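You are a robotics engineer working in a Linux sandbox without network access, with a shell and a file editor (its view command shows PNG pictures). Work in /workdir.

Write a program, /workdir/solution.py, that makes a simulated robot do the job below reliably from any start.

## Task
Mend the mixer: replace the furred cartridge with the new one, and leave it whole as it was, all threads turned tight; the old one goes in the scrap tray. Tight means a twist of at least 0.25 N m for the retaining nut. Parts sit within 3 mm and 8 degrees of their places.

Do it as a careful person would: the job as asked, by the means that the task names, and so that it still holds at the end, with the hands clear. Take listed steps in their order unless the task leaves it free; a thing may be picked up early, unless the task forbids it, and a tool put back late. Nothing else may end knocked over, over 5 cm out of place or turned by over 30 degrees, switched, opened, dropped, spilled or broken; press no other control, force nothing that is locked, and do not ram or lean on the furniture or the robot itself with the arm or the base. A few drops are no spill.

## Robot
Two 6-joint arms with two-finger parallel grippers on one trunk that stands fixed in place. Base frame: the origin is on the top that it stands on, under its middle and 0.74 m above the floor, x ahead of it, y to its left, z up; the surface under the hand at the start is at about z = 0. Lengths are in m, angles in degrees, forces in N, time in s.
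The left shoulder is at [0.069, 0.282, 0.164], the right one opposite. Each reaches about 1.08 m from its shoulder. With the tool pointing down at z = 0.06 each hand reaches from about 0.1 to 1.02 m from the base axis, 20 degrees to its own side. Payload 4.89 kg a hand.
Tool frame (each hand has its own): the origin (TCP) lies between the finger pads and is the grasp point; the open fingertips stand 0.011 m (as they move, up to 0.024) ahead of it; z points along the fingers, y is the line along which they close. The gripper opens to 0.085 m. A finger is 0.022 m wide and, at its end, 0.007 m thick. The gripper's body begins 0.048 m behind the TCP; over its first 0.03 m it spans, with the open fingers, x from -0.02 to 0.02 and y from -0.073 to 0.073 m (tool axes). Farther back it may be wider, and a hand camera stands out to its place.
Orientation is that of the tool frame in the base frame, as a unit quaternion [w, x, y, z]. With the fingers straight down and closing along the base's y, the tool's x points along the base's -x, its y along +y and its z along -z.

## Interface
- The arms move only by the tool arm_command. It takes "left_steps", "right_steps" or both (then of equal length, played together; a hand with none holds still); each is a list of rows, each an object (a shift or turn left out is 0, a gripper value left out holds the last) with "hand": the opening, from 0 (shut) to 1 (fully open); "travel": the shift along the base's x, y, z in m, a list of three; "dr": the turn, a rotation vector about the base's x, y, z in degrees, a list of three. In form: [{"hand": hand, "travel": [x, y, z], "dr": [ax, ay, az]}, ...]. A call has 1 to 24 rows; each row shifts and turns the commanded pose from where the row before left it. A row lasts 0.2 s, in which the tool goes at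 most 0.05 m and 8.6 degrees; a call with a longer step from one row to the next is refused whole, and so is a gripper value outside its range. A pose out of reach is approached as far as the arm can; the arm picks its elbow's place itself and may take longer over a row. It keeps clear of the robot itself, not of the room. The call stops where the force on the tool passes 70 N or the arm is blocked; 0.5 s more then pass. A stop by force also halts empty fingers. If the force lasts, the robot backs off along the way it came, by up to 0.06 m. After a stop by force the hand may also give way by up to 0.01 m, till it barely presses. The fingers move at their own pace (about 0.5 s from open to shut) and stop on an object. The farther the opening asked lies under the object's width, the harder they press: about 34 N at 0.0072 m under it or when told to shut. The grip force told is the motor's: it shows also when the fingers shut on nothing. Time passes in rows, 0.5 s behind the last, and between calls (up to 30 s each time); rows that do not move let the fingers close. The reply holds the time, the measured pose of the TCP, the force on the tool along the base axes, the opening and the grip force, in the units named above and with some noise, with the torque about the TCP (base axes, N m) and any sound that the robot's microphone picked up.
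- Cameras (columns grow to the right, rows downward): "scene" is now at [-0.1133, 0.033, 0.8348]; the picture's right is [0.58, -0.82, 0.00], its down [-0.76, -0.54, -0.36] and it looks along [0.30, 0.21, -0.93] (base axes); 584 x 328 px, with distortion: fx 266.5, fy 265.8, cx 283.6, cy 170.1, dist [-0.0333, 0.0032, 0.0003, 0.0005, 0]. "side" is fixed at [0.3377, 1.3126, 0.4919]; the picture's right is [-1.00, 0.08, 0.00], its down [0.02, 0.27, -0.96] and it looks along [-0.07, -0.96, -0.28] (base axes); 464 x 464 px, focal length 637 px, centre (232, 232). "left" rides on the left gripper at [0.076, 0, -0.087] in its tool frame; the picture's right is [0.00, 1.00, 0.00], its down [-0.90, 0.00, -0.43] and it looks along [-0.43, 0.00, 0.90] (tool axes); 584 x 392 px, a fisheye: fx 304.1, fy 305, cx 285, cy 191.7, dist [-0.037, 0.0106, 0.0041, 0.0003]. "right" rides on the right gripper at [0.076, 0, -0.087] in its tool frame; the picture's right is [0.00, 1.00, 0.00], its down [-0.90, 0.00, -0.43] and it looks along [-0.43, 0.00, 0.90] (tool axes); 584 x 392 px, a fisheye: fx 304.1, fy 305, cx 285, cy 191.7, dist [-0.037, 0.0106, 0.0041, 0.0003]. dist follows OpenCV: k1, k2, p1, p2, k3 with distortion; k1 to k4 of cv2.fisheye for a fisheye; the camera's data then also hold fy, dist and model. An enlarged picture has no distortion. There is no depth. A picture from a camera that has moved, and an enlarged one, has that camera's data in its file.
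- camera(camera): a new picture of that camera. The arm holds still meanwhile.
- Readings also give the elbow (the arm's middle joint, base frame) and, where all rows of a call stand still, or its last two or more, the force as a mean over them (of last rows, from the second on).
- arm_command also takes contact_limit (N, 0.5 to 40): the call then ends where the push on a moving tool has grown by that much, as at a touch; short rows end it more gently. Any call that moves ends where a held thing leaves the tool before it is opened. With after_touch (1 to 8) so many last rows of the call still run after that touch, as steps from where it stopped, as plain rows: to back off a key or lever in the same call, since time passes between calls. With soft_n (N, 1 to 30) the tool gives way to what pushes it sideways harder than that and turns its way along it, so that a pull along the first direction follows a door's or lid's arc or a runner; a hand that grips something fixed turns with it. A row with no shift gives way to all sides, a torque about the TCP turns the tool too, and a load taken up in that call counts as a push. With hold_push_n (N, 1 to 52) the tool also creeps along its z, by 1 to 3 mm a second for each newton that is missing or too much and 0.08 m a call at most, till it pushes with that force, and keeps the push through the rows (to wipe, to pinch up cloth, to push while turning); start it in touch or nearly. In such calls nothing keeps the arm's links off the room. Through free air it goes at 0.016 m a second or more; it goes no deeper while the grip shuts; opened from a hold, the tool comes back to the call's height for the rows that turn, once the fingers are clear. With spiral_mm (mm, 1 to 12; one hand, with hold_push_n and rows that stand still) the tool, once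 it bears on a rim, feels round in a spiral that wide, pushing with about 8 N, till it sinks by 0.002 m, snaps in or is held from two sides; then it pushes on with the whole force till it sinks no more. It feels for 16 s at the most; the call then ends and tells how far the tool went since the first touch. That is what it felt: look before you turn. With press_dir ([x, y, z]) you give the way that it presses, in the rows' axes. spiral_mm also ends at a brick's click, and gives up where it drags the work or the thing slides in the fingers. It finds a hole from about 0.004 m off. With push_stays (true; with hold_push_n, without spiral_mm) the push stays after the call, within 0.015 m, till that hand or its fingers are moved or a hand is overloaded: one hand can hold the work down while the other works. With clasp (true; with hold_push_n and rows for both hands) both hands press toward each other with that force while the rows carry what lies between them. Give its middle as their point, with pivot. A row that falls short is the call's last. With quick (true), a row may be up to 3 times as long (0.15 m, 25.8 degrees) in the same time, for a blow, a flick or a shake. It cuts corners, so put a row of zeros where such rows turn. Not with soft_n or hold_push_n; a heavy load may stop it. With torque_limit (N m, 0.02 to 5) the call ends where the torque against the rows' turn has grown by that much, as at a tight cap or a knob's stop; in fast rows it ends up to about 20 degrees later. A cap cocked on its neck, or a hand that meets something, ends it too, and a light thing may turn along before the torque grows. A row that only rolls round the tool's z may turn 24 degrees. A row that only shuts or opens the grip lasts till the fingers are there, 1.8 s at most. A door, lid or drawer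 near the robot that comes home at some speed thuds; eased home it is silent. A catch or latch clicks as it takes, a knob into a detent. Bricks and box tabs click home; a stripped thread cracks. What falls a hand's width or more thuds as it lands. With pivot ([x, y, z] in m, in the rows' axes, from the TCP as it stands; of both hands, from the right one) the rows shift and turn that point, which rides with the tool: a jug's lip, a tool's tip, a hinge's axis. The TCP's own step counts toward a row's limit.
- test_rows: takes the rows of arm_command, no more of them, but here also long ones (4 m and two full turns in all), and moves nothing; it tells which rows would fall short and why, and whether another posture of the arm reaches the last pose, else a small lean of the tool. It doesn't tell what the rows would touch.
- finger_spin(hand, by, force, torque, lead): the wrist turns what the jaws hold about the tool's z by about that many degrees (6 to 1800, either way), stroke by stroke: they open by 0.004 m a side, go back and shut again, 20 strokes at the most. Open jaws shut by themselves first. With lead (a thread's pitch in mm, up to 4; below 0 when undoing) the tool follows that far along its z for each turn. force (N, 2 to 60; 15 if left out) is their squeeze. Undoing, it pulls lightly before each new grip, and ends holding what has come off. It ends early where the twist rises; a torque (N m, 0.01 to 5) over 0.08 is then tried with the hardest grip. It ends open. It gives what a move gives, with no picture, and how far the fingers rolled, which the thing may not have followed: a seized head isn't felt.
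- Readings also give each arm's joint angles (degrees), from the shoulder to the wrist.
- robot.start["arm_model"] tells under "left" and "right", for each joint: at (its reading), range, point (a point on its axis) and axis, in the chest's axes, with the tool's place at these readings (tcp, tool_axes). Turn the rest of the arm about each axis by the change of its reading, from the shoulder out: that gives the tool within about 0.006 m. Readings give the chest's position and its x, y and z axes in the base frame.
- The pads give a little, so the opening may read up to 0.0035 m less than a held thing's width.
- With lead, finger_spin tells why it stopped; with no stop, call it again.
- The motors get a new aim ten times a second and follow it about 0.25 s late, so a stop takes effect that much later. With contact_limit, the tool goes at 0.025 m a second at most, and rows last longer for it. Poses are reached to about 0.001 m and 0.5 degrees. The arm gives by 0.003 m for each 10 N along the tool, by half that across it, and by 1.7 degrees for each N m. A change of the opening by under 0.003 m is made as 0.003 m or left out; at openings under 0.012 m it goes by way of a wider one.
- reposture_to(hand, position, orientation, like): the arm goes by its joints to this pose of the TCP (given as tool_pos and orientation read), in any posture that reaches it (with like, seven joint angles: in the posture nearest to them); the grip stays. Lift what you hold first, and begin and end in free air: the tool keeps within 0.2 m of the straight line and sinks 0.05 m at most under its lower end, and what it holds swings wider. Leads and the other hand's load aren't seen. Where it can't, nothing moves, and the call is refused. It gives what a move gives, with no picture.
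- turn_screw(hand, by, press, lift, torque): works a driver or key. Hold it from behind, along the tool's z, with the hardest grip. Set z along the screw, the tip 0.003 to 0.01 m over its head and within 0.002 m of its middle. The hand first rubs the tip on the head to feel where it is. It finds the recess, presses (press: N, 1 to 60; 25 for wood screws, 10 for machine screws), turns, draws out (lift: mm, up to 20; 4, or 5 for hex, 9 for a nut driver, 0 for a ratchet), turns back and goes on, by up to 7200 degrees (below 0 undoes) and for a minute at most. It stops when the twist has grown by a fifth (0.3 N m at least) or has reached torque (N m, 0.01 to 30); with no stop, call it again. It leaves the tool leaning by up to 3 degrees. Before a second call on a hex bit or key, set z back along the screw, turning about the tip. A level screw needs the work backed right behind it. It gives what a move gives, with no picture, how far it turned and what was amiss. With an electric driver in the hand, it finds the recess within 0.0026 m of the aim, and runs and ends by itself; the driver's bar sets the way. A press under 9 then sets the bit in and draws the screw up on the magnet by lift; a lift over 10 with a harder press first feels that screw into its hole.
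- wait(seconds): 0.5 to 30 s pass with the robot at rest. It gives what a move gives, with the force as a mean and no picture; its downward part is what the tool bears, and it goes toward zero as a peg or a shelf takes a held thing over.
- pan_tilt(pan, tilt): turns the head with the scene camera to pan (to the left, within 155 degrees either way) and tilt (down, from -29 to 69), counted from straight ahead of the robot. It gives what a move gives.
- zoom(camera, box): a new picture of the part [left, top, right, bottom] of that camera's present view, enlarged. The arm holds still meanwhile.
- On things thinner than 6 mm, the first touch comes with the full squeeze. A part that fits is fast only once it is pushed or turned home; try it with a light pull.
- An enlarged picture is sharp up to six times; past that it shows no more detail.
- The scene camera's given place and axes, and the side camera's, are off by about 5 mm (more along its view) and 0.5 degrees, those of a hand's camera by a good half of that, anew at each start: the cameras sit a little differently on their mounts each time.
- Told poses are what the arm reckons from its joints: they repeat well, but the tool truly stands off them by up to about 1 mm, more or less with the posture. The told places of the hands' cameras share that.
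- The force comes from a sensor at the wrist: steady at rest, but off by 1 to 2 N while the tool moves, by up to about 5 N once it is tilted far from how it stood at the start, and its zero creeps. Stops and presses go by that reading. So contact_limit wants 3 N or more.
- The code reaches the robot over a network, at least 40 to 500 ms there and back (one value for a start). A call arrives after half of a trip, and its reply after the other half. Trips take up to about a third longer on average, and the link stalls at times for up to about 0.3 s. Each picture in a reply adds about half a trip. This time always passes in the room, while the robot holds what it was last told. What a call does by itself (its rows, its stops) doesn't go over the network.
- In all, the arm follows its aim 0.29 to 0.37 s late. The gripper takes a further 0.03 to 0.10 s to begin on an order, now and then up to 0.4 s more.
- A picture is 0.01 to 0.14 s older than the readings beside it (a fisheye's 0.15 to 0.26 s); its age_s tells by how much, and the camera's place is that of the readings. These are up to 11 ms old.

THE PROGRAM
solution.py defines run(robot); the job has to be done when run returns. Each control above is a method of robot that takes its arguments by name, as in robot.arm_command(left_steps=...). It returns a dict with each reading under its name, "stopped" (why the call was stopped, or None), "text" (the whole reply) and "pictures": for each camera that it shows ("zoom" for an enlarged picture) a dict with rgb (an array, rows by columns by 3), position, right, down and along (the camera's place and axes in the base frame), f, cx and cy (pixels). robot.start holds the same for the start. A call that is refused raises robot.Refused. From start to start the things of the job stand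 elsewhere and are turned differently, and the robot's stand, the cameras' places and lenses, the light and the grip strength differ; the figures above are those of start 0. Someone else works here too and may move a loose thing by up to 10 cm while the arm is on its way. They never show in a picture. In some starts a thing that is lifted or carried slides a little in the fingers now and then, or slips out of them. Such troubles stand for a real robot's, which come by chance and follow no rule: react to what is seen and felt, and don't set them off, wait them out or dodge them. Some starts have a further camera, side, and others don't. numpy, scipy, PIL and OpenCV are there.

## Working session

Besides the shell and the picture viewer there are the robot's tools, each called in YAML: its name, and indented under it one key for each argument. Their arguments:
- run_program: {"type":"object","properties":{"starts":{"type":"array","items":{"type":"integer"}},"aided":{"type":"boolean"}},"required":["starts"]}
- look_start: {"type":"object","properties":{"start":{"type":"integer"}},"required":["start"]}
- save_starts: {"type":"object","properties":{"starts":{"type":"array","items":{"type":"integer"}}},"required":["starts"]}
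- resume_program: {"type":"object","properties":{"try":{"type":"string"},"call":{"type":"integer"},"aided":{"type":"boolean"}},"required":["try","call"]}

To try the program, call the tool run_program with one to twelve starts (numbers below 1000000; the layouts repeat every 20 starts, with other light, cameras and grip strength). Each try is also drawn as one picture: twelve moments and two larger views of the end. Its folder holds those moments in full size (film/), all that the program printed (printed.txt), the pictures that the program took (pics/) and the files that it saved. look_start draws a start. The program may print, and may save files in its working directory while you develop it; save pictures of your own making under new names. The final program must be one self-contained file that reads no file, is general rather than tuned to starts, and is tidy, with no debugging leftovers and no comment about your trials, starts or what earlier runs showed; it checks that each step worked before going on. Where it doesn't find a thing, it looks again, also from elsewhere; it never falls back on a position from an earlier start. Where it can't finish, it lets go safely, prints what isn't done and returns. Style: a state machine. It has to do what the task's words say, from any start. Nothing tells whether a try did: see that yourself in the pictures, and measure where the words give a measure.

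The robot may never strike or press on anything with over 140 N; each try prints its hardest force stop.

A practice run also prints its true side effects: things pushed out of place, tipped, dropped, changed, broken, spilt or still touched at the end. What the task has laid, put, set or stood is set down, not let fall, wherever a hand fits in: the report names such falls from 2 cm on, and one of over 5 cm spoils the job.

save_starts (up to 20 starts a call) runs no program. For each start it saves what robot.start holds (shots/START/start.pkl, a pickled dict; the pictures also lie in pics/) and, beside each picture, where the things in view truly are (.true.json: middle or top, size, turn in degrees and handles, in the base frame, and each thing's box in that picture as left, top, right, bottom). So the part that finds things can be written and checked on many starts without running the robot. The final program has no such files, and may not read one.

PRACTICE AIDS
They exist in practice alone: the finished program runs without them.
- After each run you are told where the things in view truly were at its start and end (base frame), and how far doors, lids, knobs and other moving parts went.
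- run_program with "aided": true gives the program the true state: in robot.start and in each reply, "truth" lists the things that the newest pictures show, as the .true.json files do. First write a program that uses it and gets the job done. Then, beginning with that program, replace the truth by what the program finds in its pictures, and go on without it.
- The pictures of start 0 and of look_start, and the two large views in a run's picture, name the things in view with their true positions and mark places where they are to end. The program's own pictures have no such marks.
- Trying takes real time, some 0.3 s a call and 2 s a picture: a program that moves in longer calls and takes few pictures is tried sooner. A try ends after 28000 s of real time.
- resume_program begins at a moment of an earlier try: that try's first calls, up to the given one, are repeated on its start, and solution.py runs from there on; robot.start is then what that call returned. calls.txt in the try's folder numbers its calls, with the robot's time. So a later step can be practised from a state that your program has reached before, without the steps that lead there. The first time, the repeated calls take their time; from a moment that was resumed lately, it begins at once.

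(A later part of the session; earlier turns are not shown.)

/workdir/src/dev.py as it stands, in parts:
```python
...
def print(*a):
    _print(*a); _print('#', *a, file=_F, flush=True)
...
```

```bash
cd /workdir; cat src/e_job1.py src/dev.py
```

```text
class Part:
    def __init__(self, name, width, grip, seat, entry, squeeze, height):
        self.name, self.width, self.grip, self.seat, self.entry, self.squeeze, self.height = name, width, grip, seat, entry, squeeze, height
        self.grasp = downward((0, 0, grip), 0)
LEVER = Part("lever", 0.048, 0.0256, 0.151, 0.016, 0.01, .033)
DOME = Part("dome", 0.052, 0.028, 0.115, 0.026, 0.01, .033)
NUT = Part("nut", 0.047, 0.024, 0.119, 0.02, 0.01, .022)
RING = Part("ring", 0.033, 0.0245, 0.129, 0.02, 0.004, .008)
OLD = Part("old", 0.024, 0.057, 0.099, 0.028, 0.005, .068)
NEW = Part("new", 0.024, 0.057, 0.099, 0.028, 0.005, .068)
CRUISE = 0.235
PLATE_BOX = corners((-0.08, 0.12), (-0.085, 0.085), (0.014,))

def say(*a): print(*a)

class Job:
    def __init__(s, robot):
        s.robot = robot
        s.left, s.arm = Arm(robot, "left"), Arm(robot, "right")
        s.laid = {}

    def park(s):
        a = s.left; p = a.pose[:3, 3]; d = p[:2] - a.base
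        goals = []
        for ang in np.linspace(np.degrees(np.arctan2(d[1], d[0])), 140, 6)[1:]:
            q = np.array([*(a.base + 0.5 * frame(yaw=ang)[:2, 0]), 0.45])
            goals.append(downward(q, a.middle_yaw(q)))
        a.move(*goals, rest=0)
        s.arm.move(downward((0.45, 0, 0.42), 180), rest=0)

    def survey(s):
        s.robot.pan_tilt(pan=0, tilt=62)
        lens = s.robot.camera(camera="scene")["pictures"]["scene"]
        px = View(lens, camera_pose(lens)).pixels(corners((0.05, 0.75), (-0.44, 0.58), (0,)))
        pic = zoom(s.robot, "scene", lens, px)
        view = View(pic, camera_pose(pic)); TAG(view, 'survey')
        m = Map(view, 0.012)
        P, sc = m.rectangle(0.5 * m.blue + 0.5 * (m.seen & ~m.wood), 0.18, 0.15)
        fits = [fit([view], PLATE, P @ frame(yaw=y) @ frame((-0.02, 0, 0)), (10, 10, 1, .1, .1, 5), 0.008) for y in (0, 180)]
        s.mixer = max(fits, key=lambda f: f[1])[0]
        s.mixer = frame([*s.mixer[:2, 3], 0], yaw_of(s.mixer))
        s.scrap, sr = m.rectangle(m.red, 0.13, 0.12)
        s.spares, sg = m.rectangle(m.green, 0.13, 0.12)
        say('survey', sc, [f[1] for f in fits], sr, sg, s.mixer[:2, 3], yaw_of(s.mixer))
        cl = m.clearance(); xy = m.xy
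        s.spots = {}
        taken = []
        dist = norm(xy - s.mixer[:2, 3], axis=-1)
        for part in (RING, NUT, DOME, LEVER):
            ok = (cl > 0.065) & (xy[..., 0] > s.mixer[0, 3] + 0.1) & (dist > 0.17) & (xy[..., 1] > -0.11)
            if part is LEVER: ok &= np.roll(cl, 20, 0) > 0.03
            for t in taken:
                for back in ((0, 0.04, 0.07) if part is LEVER else (0,)):
                    ok &= norm(xy - (back, 0) - t, axis=-1) > 0.085 - back / 3
            cost = np.where(ok, dist - 2 * np.minimum(cl, 0.1), 9)
            at = np.unravel_index(np.argmin(cost), cost.shape)
            assert ok[at]
            taken.append(xy[at]); s.spots[part] = frame([*xy[at], 0], 180)
        say('spots', np.array(taken).round(3).tolist())

    def calibrate(s):
        a = s.arm; views = []
        top = s.mixer @ downward((0, 0, 0.25), 0)
        a.move(raised(top, 0.05), top, rest=2)
        roll = a.roll(top)
        offs = [0, 72, -72] if abs(roll) < 95 else [0, -72 * np.sign(roll), -144 * np.sign(roll)]
        for prev, off in zip([0] + offs, offs):
            if off != prev: a.play([row(turn=(0, 0, 24 * np.sign(off - prev)))] * int(abs(off - prev) / 24) + [{}] * 2)
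            views.append(a.look(apply(s.mixer, np.vstack([PLATE_BOX, corners((-.03, .03), (-.03, .03), (.18,))])))); TAG(views[-1], 'cal')
        s.mixer, q, change = fit(views, WHOLE_MIXER, s.mixer, (15, 15, .1, .15, .15, 3), 0.018, (3, 3, 5, .4, .4, .4))
        a.mount = a.mount @ change
        say('cal', q, change[:3, 3] * 1000, rotation_between(np.eye(4), change), s.mixer[:3, 3], yaw_of(s.mixer), s.mixer[:2, 2] * 57.3)
        a.play([row(turn=(0, 0, -24 * np.sign(off)))] * int(abs(off) / 24))

    def see_mixer(s, tag):
        v = s.arm.look(apply(s.mixer, np.vstack([PLATE_BOX, corners((-.03, .03), (-.03, .03), (.15,))])))
        P, q, _ = fit([v], PLATE, s.mixer, (5, 5, .3, .01, .01, 3), 0.008)
        d = inv(s.mixer) @ P
        say('  mixer', tag, round(q, 2), (d[:3, 3] * 1000).round(2), round(yaw_of(d), 2))
        if q > 0.5: s.mixer = frame((0, 0, s.mixer[2, 3] - P[2, 3])) @ P
        TAG(v, 'mixer ' + tag, mixer=s.mixer)

    def see_held(s, part, tag):
        a = s.arm; P = a.pose @ inv(part.grasp); r = 0.03
        v = a.look(apply(P, corners((-r, r), (-r, r), (0, part.height)))); TAG(v, f'held {part.name} {tag}', pose=P, w=a.opening)
        return v

    def close(s, part):
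        a = s.arm; a.grip(part.width - part.squeeze)
        if abs(a.opening - part.width) > 0.003: raise Trouble('grip ' + part.name)

    def check(s, part):
        if abs(s.arm.opening - part.width) > 0.003: raise Slipped(part.name)

    def down_to(s, goal, part):
        a = s.arm
        a.move(raised(goal, part.height - part.grip + 0.035), opening=part.width + 0.016, rest=0)
        if a.feel(goal, 8, 0.005): raise Trouble('touch on the way to ' + part.name)
        e = goal[:3, 3] - a.pose[:3, 3]
        say('  at', part.name, (e * 1000).round(1))

    def take_off(s, part):
        a = s.arm
        seat = s.mixer @ frame((0, 0, part.seat))
        if part is not LEVER:
            a.move(s.mixer @ downward((0, 0, CRUISE), 0), rest=2)
            s.see_mixer('before ' + part.name)
            seat = s.mixer @ frame((0, 0, part.seat))
            v = a.look(apply(seat, corners((-.03, .03), (-.03, .03), (0, part.height)))); TAG(v, f'seated {part.name}', pose=seat)
        goal = seat @ part.grasp
        if part is NUT:
            a.play(s.turn_rows(-150 - a.roll(a.pose)))
            goal = frame(goal[:3, 3], yaw_of(a.pose) - yaw_of(goal)) @ frame(-goal[:3, 3]) @ goal
        s.down_to(goal, part)
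        a.sounds.clear()
        s.close(part)
        if part in (LEVER, DOME): s.pull(part)
        if part is NUT: s.unscrew()
        up = raised(a.pose, CRUISE - a.height)
        if a.feel(raised(a.pose, 0.012), 8, 0.002): raise Trouble('stuck ' + part.name)
        a.move(up)
        s.check(part)
        s.see_held(part, 'off')

    def turn_rows(s, angle, lead=0.0, step=24):
        n = int(np.ceil(abs(angle) / step))
        return [row((0, 0, lead * angle / 360 / n), (0, 0, angle / n))] * n

    def pull(s, part):
        a = s.arm
        a.play([row((0, 0, 0.0018))] * 2 + [{}] * 2)
        axis = a.pose[:3, 0]
        for rock in (0.7, 1.2, 1.8, 2.5, 3.2):
            if a.force[2] > -5: return
            a.play([row(turn=axis * rock), {}, row(turn=-axis * rock), row(turn=-axis * rock), {}, row(turn=axis * rock), {}, {}])
        if a.force[2] < -5: raise Trouble('does not come off')

    def unscrew(s):
        a = s.arm
        for k in range(6):
            if k:
                a.grip(0.06); a.play(s.turn_rows(-288) + [{}]); s.close(NUT)
            if k == 0:
                a.play(s.turn_rows(24, 0.0015, 8) + [{}] * 2)
                a.play(s.turn_rows(264, 0.0015) + [{}])
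            else: a.play(s.turn_rows(288, 0.0015) + [{}])
            if k >= 3:
                a.play([row((0, 0, 0.0025))] + [{}] * 2)
                if a.force[2] > -4: return
                a.play([row((0, 0, -0.0025))])
        raise Trouble('nut stays')

    def lay(s, part, spot):
        a = s.arm
        goal = spot @ part.grasp
        way = goal[:3, 3] - a.pose[:3, 3]; way[2] = 0
        mid = downward(a.pose[:3, 3] + way * min(1, 0.09 / norm(way)), yaw_of(goal))
        if part is NUT: a.play(s.turn_rows(a.roll(goal) - a.roll(a.pose)))
        a.move(mid, raised(goal, 0.06), rest=0)
        s.check(part)
        a.move(raised(goal, 0.004), rest=0)
        if not a.feel(raised(goal, -0.004), 4, 0.001): raise Trouble('no table')
        say('  laid', part.name, ((a.pose - goal)[:3, 3] * 1000).round(1))
        a.grip(part.width + 0.016)
        s.laid[part] = frame([*a.pose[:2, 3], spot[2, 3]], yaw_of(a.pose))
        P = s.laid[part]
        a.move(raised(a.pose, 0.06), P @ downward((-0.02, 0, part.height + 0.075), 0), opening=None, rest=1)
        v = a.look(apply(P, corners((-.04, .1 if part is LEVER else .04), (-.04, .04), (0, part.height)))); TAG(v, f'laid {part.name}', pose=P)
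        a.move(downward([*(a.pose[:2, 3] * .6 + s.mixer[:2, 3] * .4), CRUISE], yaw_of(a.pose)), opening=0.085, rest=0)

    def pick(s, part):
        a = s.arm
        if part is NEW:
            P = frame([*s.spares[:2, 3], 0.004], 180)
            hover = P @ downward((-0.02, 0, 0.125), 0)
            mid = downward([*(s.mixer[:2, 3] * .5 + hover[:2, 3] * .5), CRUISE - .015], 180)
            a.move(downward([*s.mixer[:2, 3], CRUISE], 180), mid, hover, rest=2)
            v = a.look(apply(P, corners((-.06, .06), (-.06, .06), (0, .07)))); TAG(v, 'wide new', pose=P)
            fits = [fit([v], CARTRIDGE, P @ frame((dx, dy, 0)), (10, 10, .3, .1, .1, 1), 0.008) for dx in (-.012, 0, .012) for dy in (-.01, .01)]
            P = max(fits, key=lambda f: f[1])[0]
            angles = np.arange(-90, 90, 2.)
            red = v.colours(v.pixels(np.array([apply(P @ frame(yaw=y), (0.019, 0, 0.025)) for y in angles])))[:, 0]
            P = P @ frame(yaw=angles[np.argmax(np.convolve(red, np.ones(11), 'same'))])
            P, q, _ = fit([v], CARTRIDGE, P, (1, 1, .3, .1, .1, 5), 0.002)
            say('  new', q, P[:3, 3], yaw_of(P))
            P = frame([*P[:2, 3], 0.004], yaw_of(P))
            a.move(P @ downward((-0.01, 0, 0.105), 0), rest=2)
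            v = a.look(apply(P, corners((-.03, .03), (-.03, .03), (0, .07))))
            P, q, _ = fit([v], CARTRIDGE, P, (2, 2, .5, .1, .1, 5), 0.002); TAG(v, 'table new', pose=P)
            say('  new', q, P[:3, 3], yaw_of(P))
        else:
            P = s.laid[part]
            mid = downward([*(a.pose[:2, 3] * .5 + P[:2, 3] * .5), CRUISE], 180)
            a.move(mid, P @ downward((0, 0, part.height + 0.06), 0), rest=2)
            v = a.look(apply(P, corners((-.04, .1 if part is LEVER else .04), (-.04, .04), (0, part.height)))); TAG(v, f'table {part.name}', pose=P)
        s.down_to(P @ part.grasp, part)
        s.close(part)
        mid = downward([*(a.pose[:2, 3] * .5 + s.mixer[:2, 3] * .5), CRUISE - .015], yaw_of(s.mixer))
        a.move(raised(a.pose, 0.06), mid, s.mixer @ downward((0, 0, CRUISE), 0), rest=2)
        s.check(part)

    def fit_on(s, part):
        a = s.arm
        s.see_mixer('with ' + part.name)
        v = s.see_held(part, 'on')
        held = inv(part.grasp)
        if part is NEW:
            P, q, _ = fit([v], CARTRIDGE, v.tool @ held, (2, .5, 2, .3, 3, 3), 0.002)
            d = inv(v.tool @ held) @ P
            say('  held', q, d[:3, 3] * 1000, rotation_between(np.eye(4), d))
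            held = inv(v.tool) @ P
        yaw = 0
        if part is NUT:
            a.play(s.turn_rows(138 - a.roll(a.pose))); yaw = yaw_of(a.pose) - yaw_of(s.mixer)
        goal = s.mixer @ frame((0, 0, part.seat), yaw) @ inv(held)
        a.move(raised(goal, part.entry + 0.004), rest=1)
        s.check(part)
        a.sounds.clear()
        for k in range(4):
            touched = a.feel(raised(goal, -0.004), 6 + 2 * k, 0.0015)
            left = a.height - goal[2, 3]
            say('  seat', part.name, touched, ((a.pose - goal)[:3, 3] * 1000).round(1), a.force)
            if left < (0.0065 if part is NUT else 0.003): break
            a.play([row((0, 0, 0.002))])
        else: raise Trouble('does not go on')
        if part in (DOME, LEVER):
            for k in range(8):
                a.play([row((0, 0, -0.001))] * 2 + [{}] * 2)
                if a.sounds[-1:] == ['snap'] or a.force[2] > 48: break
            a.play([row((0, 0, max(0, a.force[2] - 3) / a.STIFFNESS))] + [{}] * 2)
            say('  snapped', a.sounds, (a.height - goal[2, 3]) * 1000)
        if part is NUT: s.screw()
        a.grip(part.width + 0.016)
        a.move(raised(a.pose, CRUISE - a.height), rest=0)
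        if part is NUT: a.play(s.turn_rows(-30 - a.roll(a.pose)))

    def screw(s):
        a = s.arm; total = 0
        for k in range(7):
            if k:
                a.grip(0.06); a.play(s.turn_rows(138 - a.roll(a.pose)) + [{}]); s.close(NUT)
            y0 = a.roll(a.pose)
            fast = np.clip(1030 - total, 0, 288)
            tight = fast > 0 and a.play(s.turn_rows(-fast, 0.0015), torque_limit=0.25)
            if not tight and fast < 280: tight = a.play(s.turn_rows(fast - 288, 0.0015, 6), torque_limit=0.2)
            total += y0 - a.roll(a.pose)
            say('  screwed', round(total), tight, a.twist, a.force)
            if tight:
                for j in range(12):
                    a.play([row(turn=(0, 0, -2))] + [{}] * 2)
                    if abs(a.twist) > 0.4: return
        raise Trouble('not tight')

    def run(s):
        s.park(); s.survey(); s.calibrate()
        for part in (LEVER, DOME, NUT, RING, OLD):
            say('== off', part.name, s.arm.reading['time'])
            s.take_off(part)
            if part is OLD:
                a = s.arm
                P = frame([*s.scrap[:2, 3], 0.004], 180)
                a.move(P @ downward((-0.03, 0, 0.2), 0), rest=1)
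                v = a.look(apply(P, corners((-.15, .15), (-.15, .15), (0,)))); TAG(v, 'scrap', pose=P)
                m = Map(v, 0.03); Q, q = m.rectangle(m.red, 0.13, 0.12); say('  scrap', q, Q[:2, 3], s.scrap[:2, 3])
                s.lay(part, P)
            else: s.lay(part, s.spots[part])
        for part in (NEW, RING, NUT, DOME, LEVER):
            say('== on', part.name, s.arm.reading['time'])
            s.pick(part); s.fit_on(part)
        s.arm.move(s.mixer @ downward((0, 0, 0.25), 0), rest=2)
        s.see_mixer('end')
        say('done', s.arm.reading['time'])

def run(robot):
    Job(robot).run()

# ======================================================================= development only
import pickle, traceback, time as _time
np.set_printoptions(precision=4, suppress=True, linewidth=170)
_LOG = []
_F = open('trace.txt', 'w')
_print = print
def print(*a):
    _print(*a); _print('#', *a, file=_F, flush=True)
def TAG(view, tag, **k):
    view.meta.update(tag=tag, **k)
    with open('views.pkl', 'wb') as f: pickle.dump(_LOG, f)
_vinit = View.__init__
def _vi(self, picture, pose, blinds=()):
    _vinit(self, picture, pose, blinds)
    self.meta = dict(n=picture.get('n'), f=picture['f'], cx=picture['cx'], cy=picture['cy'], cam=pose, truth=picture.get('truth'), reading=_Proxy.last)
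    _LOG.append(self.meta)
View.__init__ = _vi
class _Proxy:
    last = None
    def __init__(s, r): s._r = r; s.start = r.start; s.Refused = r.Refused; s.n = 0; s.seen = {}
    def __getattr__(s, name):
        def call(**k):
            r = getattr(s._r, name)(**k); s.n += 1
            side = 'left' if 'left_steps' in k else 'right'
            rows = k.get(side + '_steps')
            d = f'{s.n:4d} {name[:7]}'
            if rows:
                hands = [round(x['hand'] * 85, 1) for x in rows if 'hand' in x]
                d += f" {side[0]} n={len(rows)} d={(np.sum([x.get('travel', [0, 0, 0]) for x in rows], 0) * 1000).round(1)} r={np.sum([x.get('dr', [0, 0, 0]) for x in rows], 0).round(1)} {hands or ''}"
            d += ' ' + ' '.join(f'{a}={np.round(b, 2) if not isinstance(b, str) else b}' for a, b in k.items() if not a.endswith('steps'))
            if 'time' in r:
                _Proxy.last = {a: b for a, b in r.items() if a not in ('text', 'pictures', 'truth')}
                d += f" -> t={r['time']} p={r[side + '_tool_pos']} j6={r[side + '_joint angles'][-1]} F={r[side + '_force']} M={r[side + '_moment']} w={r[side + '_gripper_width']} g={r[side + '_gripper_force']}"
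            if r.get('stopped'): d += f"\n        STOP {r['stopped']}"
            for ln in r.get('text', '').split('\n'):
                if ln and ln != 'taken' and not ln.startswith(('time:', 'left_', 'right_', 'chest', 'head pan', 'left joints', 'right joints')) and 'times; it has' not in ln and ln != r.get('stopped'): d += '\n        >> ' + ln[:200]
            for p in (r.get('pictures') or {}).values(): p['n'] = s.n; p['truth'] = r.get('truth')
            for t in r.get('truth') or []:
                c = t.get('centre')
                if c is None or 'switch' in t['name']: continue
                key = (tuple(c), t.get('yaw'), t.get('tilt'))
                if s.seen.get(t['name']) != key: d += f"\n        true {t['name']} {c} yaw {t.get('yaw')} tilt {t.get('tilt')}"
                s.seen[t['name']] = key
            _print(d, file=_F, flush=True)
            return r
        return call
_run = run
def run(robot):
    p = _Proxy(robot)
    try: _run(p)
    except Exception:
        print(traceback.format_exc()[-700:])
        for c in ('right', 'scene'): p.camera(camera=c)
    with open('views.pkl', 'wb') as f: pickle.dump(_LOG, f)
```

```bash
cd /workdir; cat runs/021_start0/printed.txt; python3 - <<'E'
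import pickle,os
L=pickle.load(open('runs/021_start0/views.pkl','rb'))
for m in L: print(m['n'],m.get('tag'),round(m['f']), [t['name'] for t in m['truth'] or []][:3])
print(sorted(os.listdir('runs/021_start0/pics')))
E
```

```text
survey 0.6969662308692932 [0.743421052631579, 0.4716981132075472] 0.9745510220527649 0.8687179088592529 [0.2349 0.1036] 121.85340748049465
spots [[0.428, 0.064], [0.468, -0.012], [0.512, 0.084], [0.484, -0.096]]
cal 0.9388145315487572 [2.8744 0.0754 4.6437] [-0.0786  0.0122 -0.0373] [0.2469 0.1047 0.    ] 121.35778348453343 [-0.0321 -0.0976]
== off lever 23.7
  at lever [-0.4 -0.3 -0.3]
  laid lever [0.2 0.5 0.4]
== off dome 48.9
  mixer before dome 1.0 [-0.3   0.19 -0.15] 0.03
  at dome [ 0.4  0.1 -1. ]
  laid dome [0.2 0.3 1.3]
== off nut 77.0
  mixer before nut 1.0 [0.09 0.05 0.08] -0.03
  at nut [0.1 0.1 0.4]
  laid nut [-0.1 -0.3 -0.8]
== off ring 138.1
  mixer before ring 1.0 [-0.34  0.18 -0.1 ] -0.03
  at ring [-0.5 -0.7  0.6]
  laid ring [ 0.7  0.4 -0.3]
== off old 161.1
  mixer before old 1.0 [-0.06 -0.08 -0.12] 0.0
  at old [-0.1  0.2 -0.7]
  scrap 0.9628483653068542 [ 0.308 -0.1  ] [ 0.304 -0.1  ]
  laid old [0.5 0.3 1. ]
== on new 186.1
  new 0.19745222929936307 [0.2672 0.3822 0.0039] 100.11211981586672
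  new 0.1346153846153846 [0.2675 0.3829 0.0039] 98.86836181360091
  at new [-0.5 -0.3 -0.3]
  mixer with new 1.0 [ 0.08  0.24 -0.01] -0.02
  held 0.25 [-0.903   0.6187 -0.0846] [-0.2862  1.3609 -0.7297]
  seat new True [ 0.4  0.8 28. ] [ 0.3 -0.1  1.1]
  seat new True [ 0.8  1.  27.4] [ 0.3 -0.2  1.2]
  seat new True [ 0.7  0.6 27.3] [0.6 0.6 2. ]
  seat new True [ 0.5  0.7 27.3] [0.  0.5 1.8]
Traceback (most recent call last):
  File "solution.py", line 754, in run
    try: _run(p)
         ~~~~^^^
  File "solution.py", line 703, in run
    Job(robot).run()
    ~~~~~~~~~~~~~~^^
  File "solution.py", line 697, in run
    s.pick(part); s.fit_on(part)
                  ~~~~~~~~^^^^^^
  File "solution.py", line 653, in fit_on
    else: raise Trouble('does not go on')
          ^^^^^^^^^^^^^^^^^^^^^^^^^^^^^^^
<run_path>.Trouble: does not go on

5 None 266 ['guest room mixer', 'new cartridge', 'dome cover']
6 survey 456 ['guest room mixer', 'new cartridge', 'dome cover']
8 cal 717 ['guest room mixer', 'new cartridge', 'dome cover']
10 cal 667 ['guest room mixer', 'new cartridge', 'dome cover']
12 cal 654 ['guest room mixer', 'new cartridge', 'dome cover']
21 held lever off 763 ['guest room mixer', 'new cartridge', 'dome cover']
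27 laid lever 675 ['guest room mixer', 'new cartridge', 'dome cover']
30 mixer before dome 726 ['guest room mixer', 'new cartridge', 'thrust ring']
31 seated dome 1661 ['guest room mixer', 'new cartridge', 'thrust ring']
39 held dome off 786 ['guest room mixer', 'new cartridge', 'thrust ring']
45 laid dome 1070 ['guest room mixer', 'new cartridge', 'dome cover']
48 mixer before nut 720 ['guest room mixer', 'new cartridge', 'thrust ring']
49 seated nut 1715 ['guest room mixer', 'new cartridge', 'thrust ring']
71 held nut off 855 ['guest room mixer', 'new cartridge', 'thrust ring']
78 laid nut 1072 ['guest room mixer', 'new cartridge', 'retaining nut']
81 mixer before ring 724 ['guest room mixer', 'new cartridge', 'thrust ring']
82 seated ring 1769 ['guest room mixer', 'new cartridge', 'thrust ring']
88 held ring off 999 ['guest room mixer', 'new cartridge', 'thrust ring']
94 laid ring 1077 ['guest room mixer', 'new cartridge', 'thrust ring']
97 mixer before old 724 ['guest room mixer', 'new cartridge', 'thrust ring']
98 seated old 1400 ['guest room mixer', 'new cartridge', 'dome cover']
104 held old off 728 ['guest room mixer', 'new cartridge', 'thrust ring']
106 scrap 426 ['guest room mixer', 'new cartridge', 'thrust ring']
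112 laid old 1066 ['guest room mixer', 'new cartridge', 'dome cover']
115 wide new 585 ['guest room mixer', 'new cartridge', 'dome cover']
117 table new 1136 ['guest room mixer', 'new cartridge', 'dome cover']
122 mixer with new 724 ['guest room mixer', 'new cartridge', 'thrust ring']
123 held new on 728 ['guest room mixer', 'new cartridge', 'thrust ring']
['000_left.json', '000_left.png', '000_right.json', '000_right.png', '000_scene.json', '000_scene.png', '000_side.json', '000_side.png', '007_scene.json', '007_scene.png', '008_zoom.json', '008_zoom.png', '010_zoom.json', '010_zoom.png', '013_zoom.json', '013_zoom.png', '015_zoom.json', '015_zoom.png', '027_zoom.json', '027_zoom.png', '035_zoom.json', '035_zoom.png', '038_zoom.json', '038_zoom.png', '039_zoom.json', '039_zoom.png', '050_zoom.json', '050_zoom.png', '057_zoom.json', '057_zoom.png', '061_zoom.json', '061_zoom.png', '062_zoom.json', '062_zoom.png', '090_zoom.json', '090_zoom.png', '099_zoom.json', '099_zoom.png', '102_zoom.json', '102_zoom.png', '103_zoom.json', '103_zoom.png', '110_zoom.json', '110_zoom.png', '117_zoom.json', '117_zoom.png', '121_zoom.json', '121_zoom.png', '122_zoom.json', '122_zoom.png', '129_zoom.json', '129_zoom.png', '131_zoom.json', '131_zoom.png', '138_zoom.json', '138_zoom.png', '142_zoom.json', '142_zoom.png', '144_zoom.json', '144_zoom.png', '150_zoom.json', '150_zoom.png', '151_zoom.json', '151_zoom.png', '162_right.json', '162_right.png', '163_scene.json', '163_scene.png']
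```

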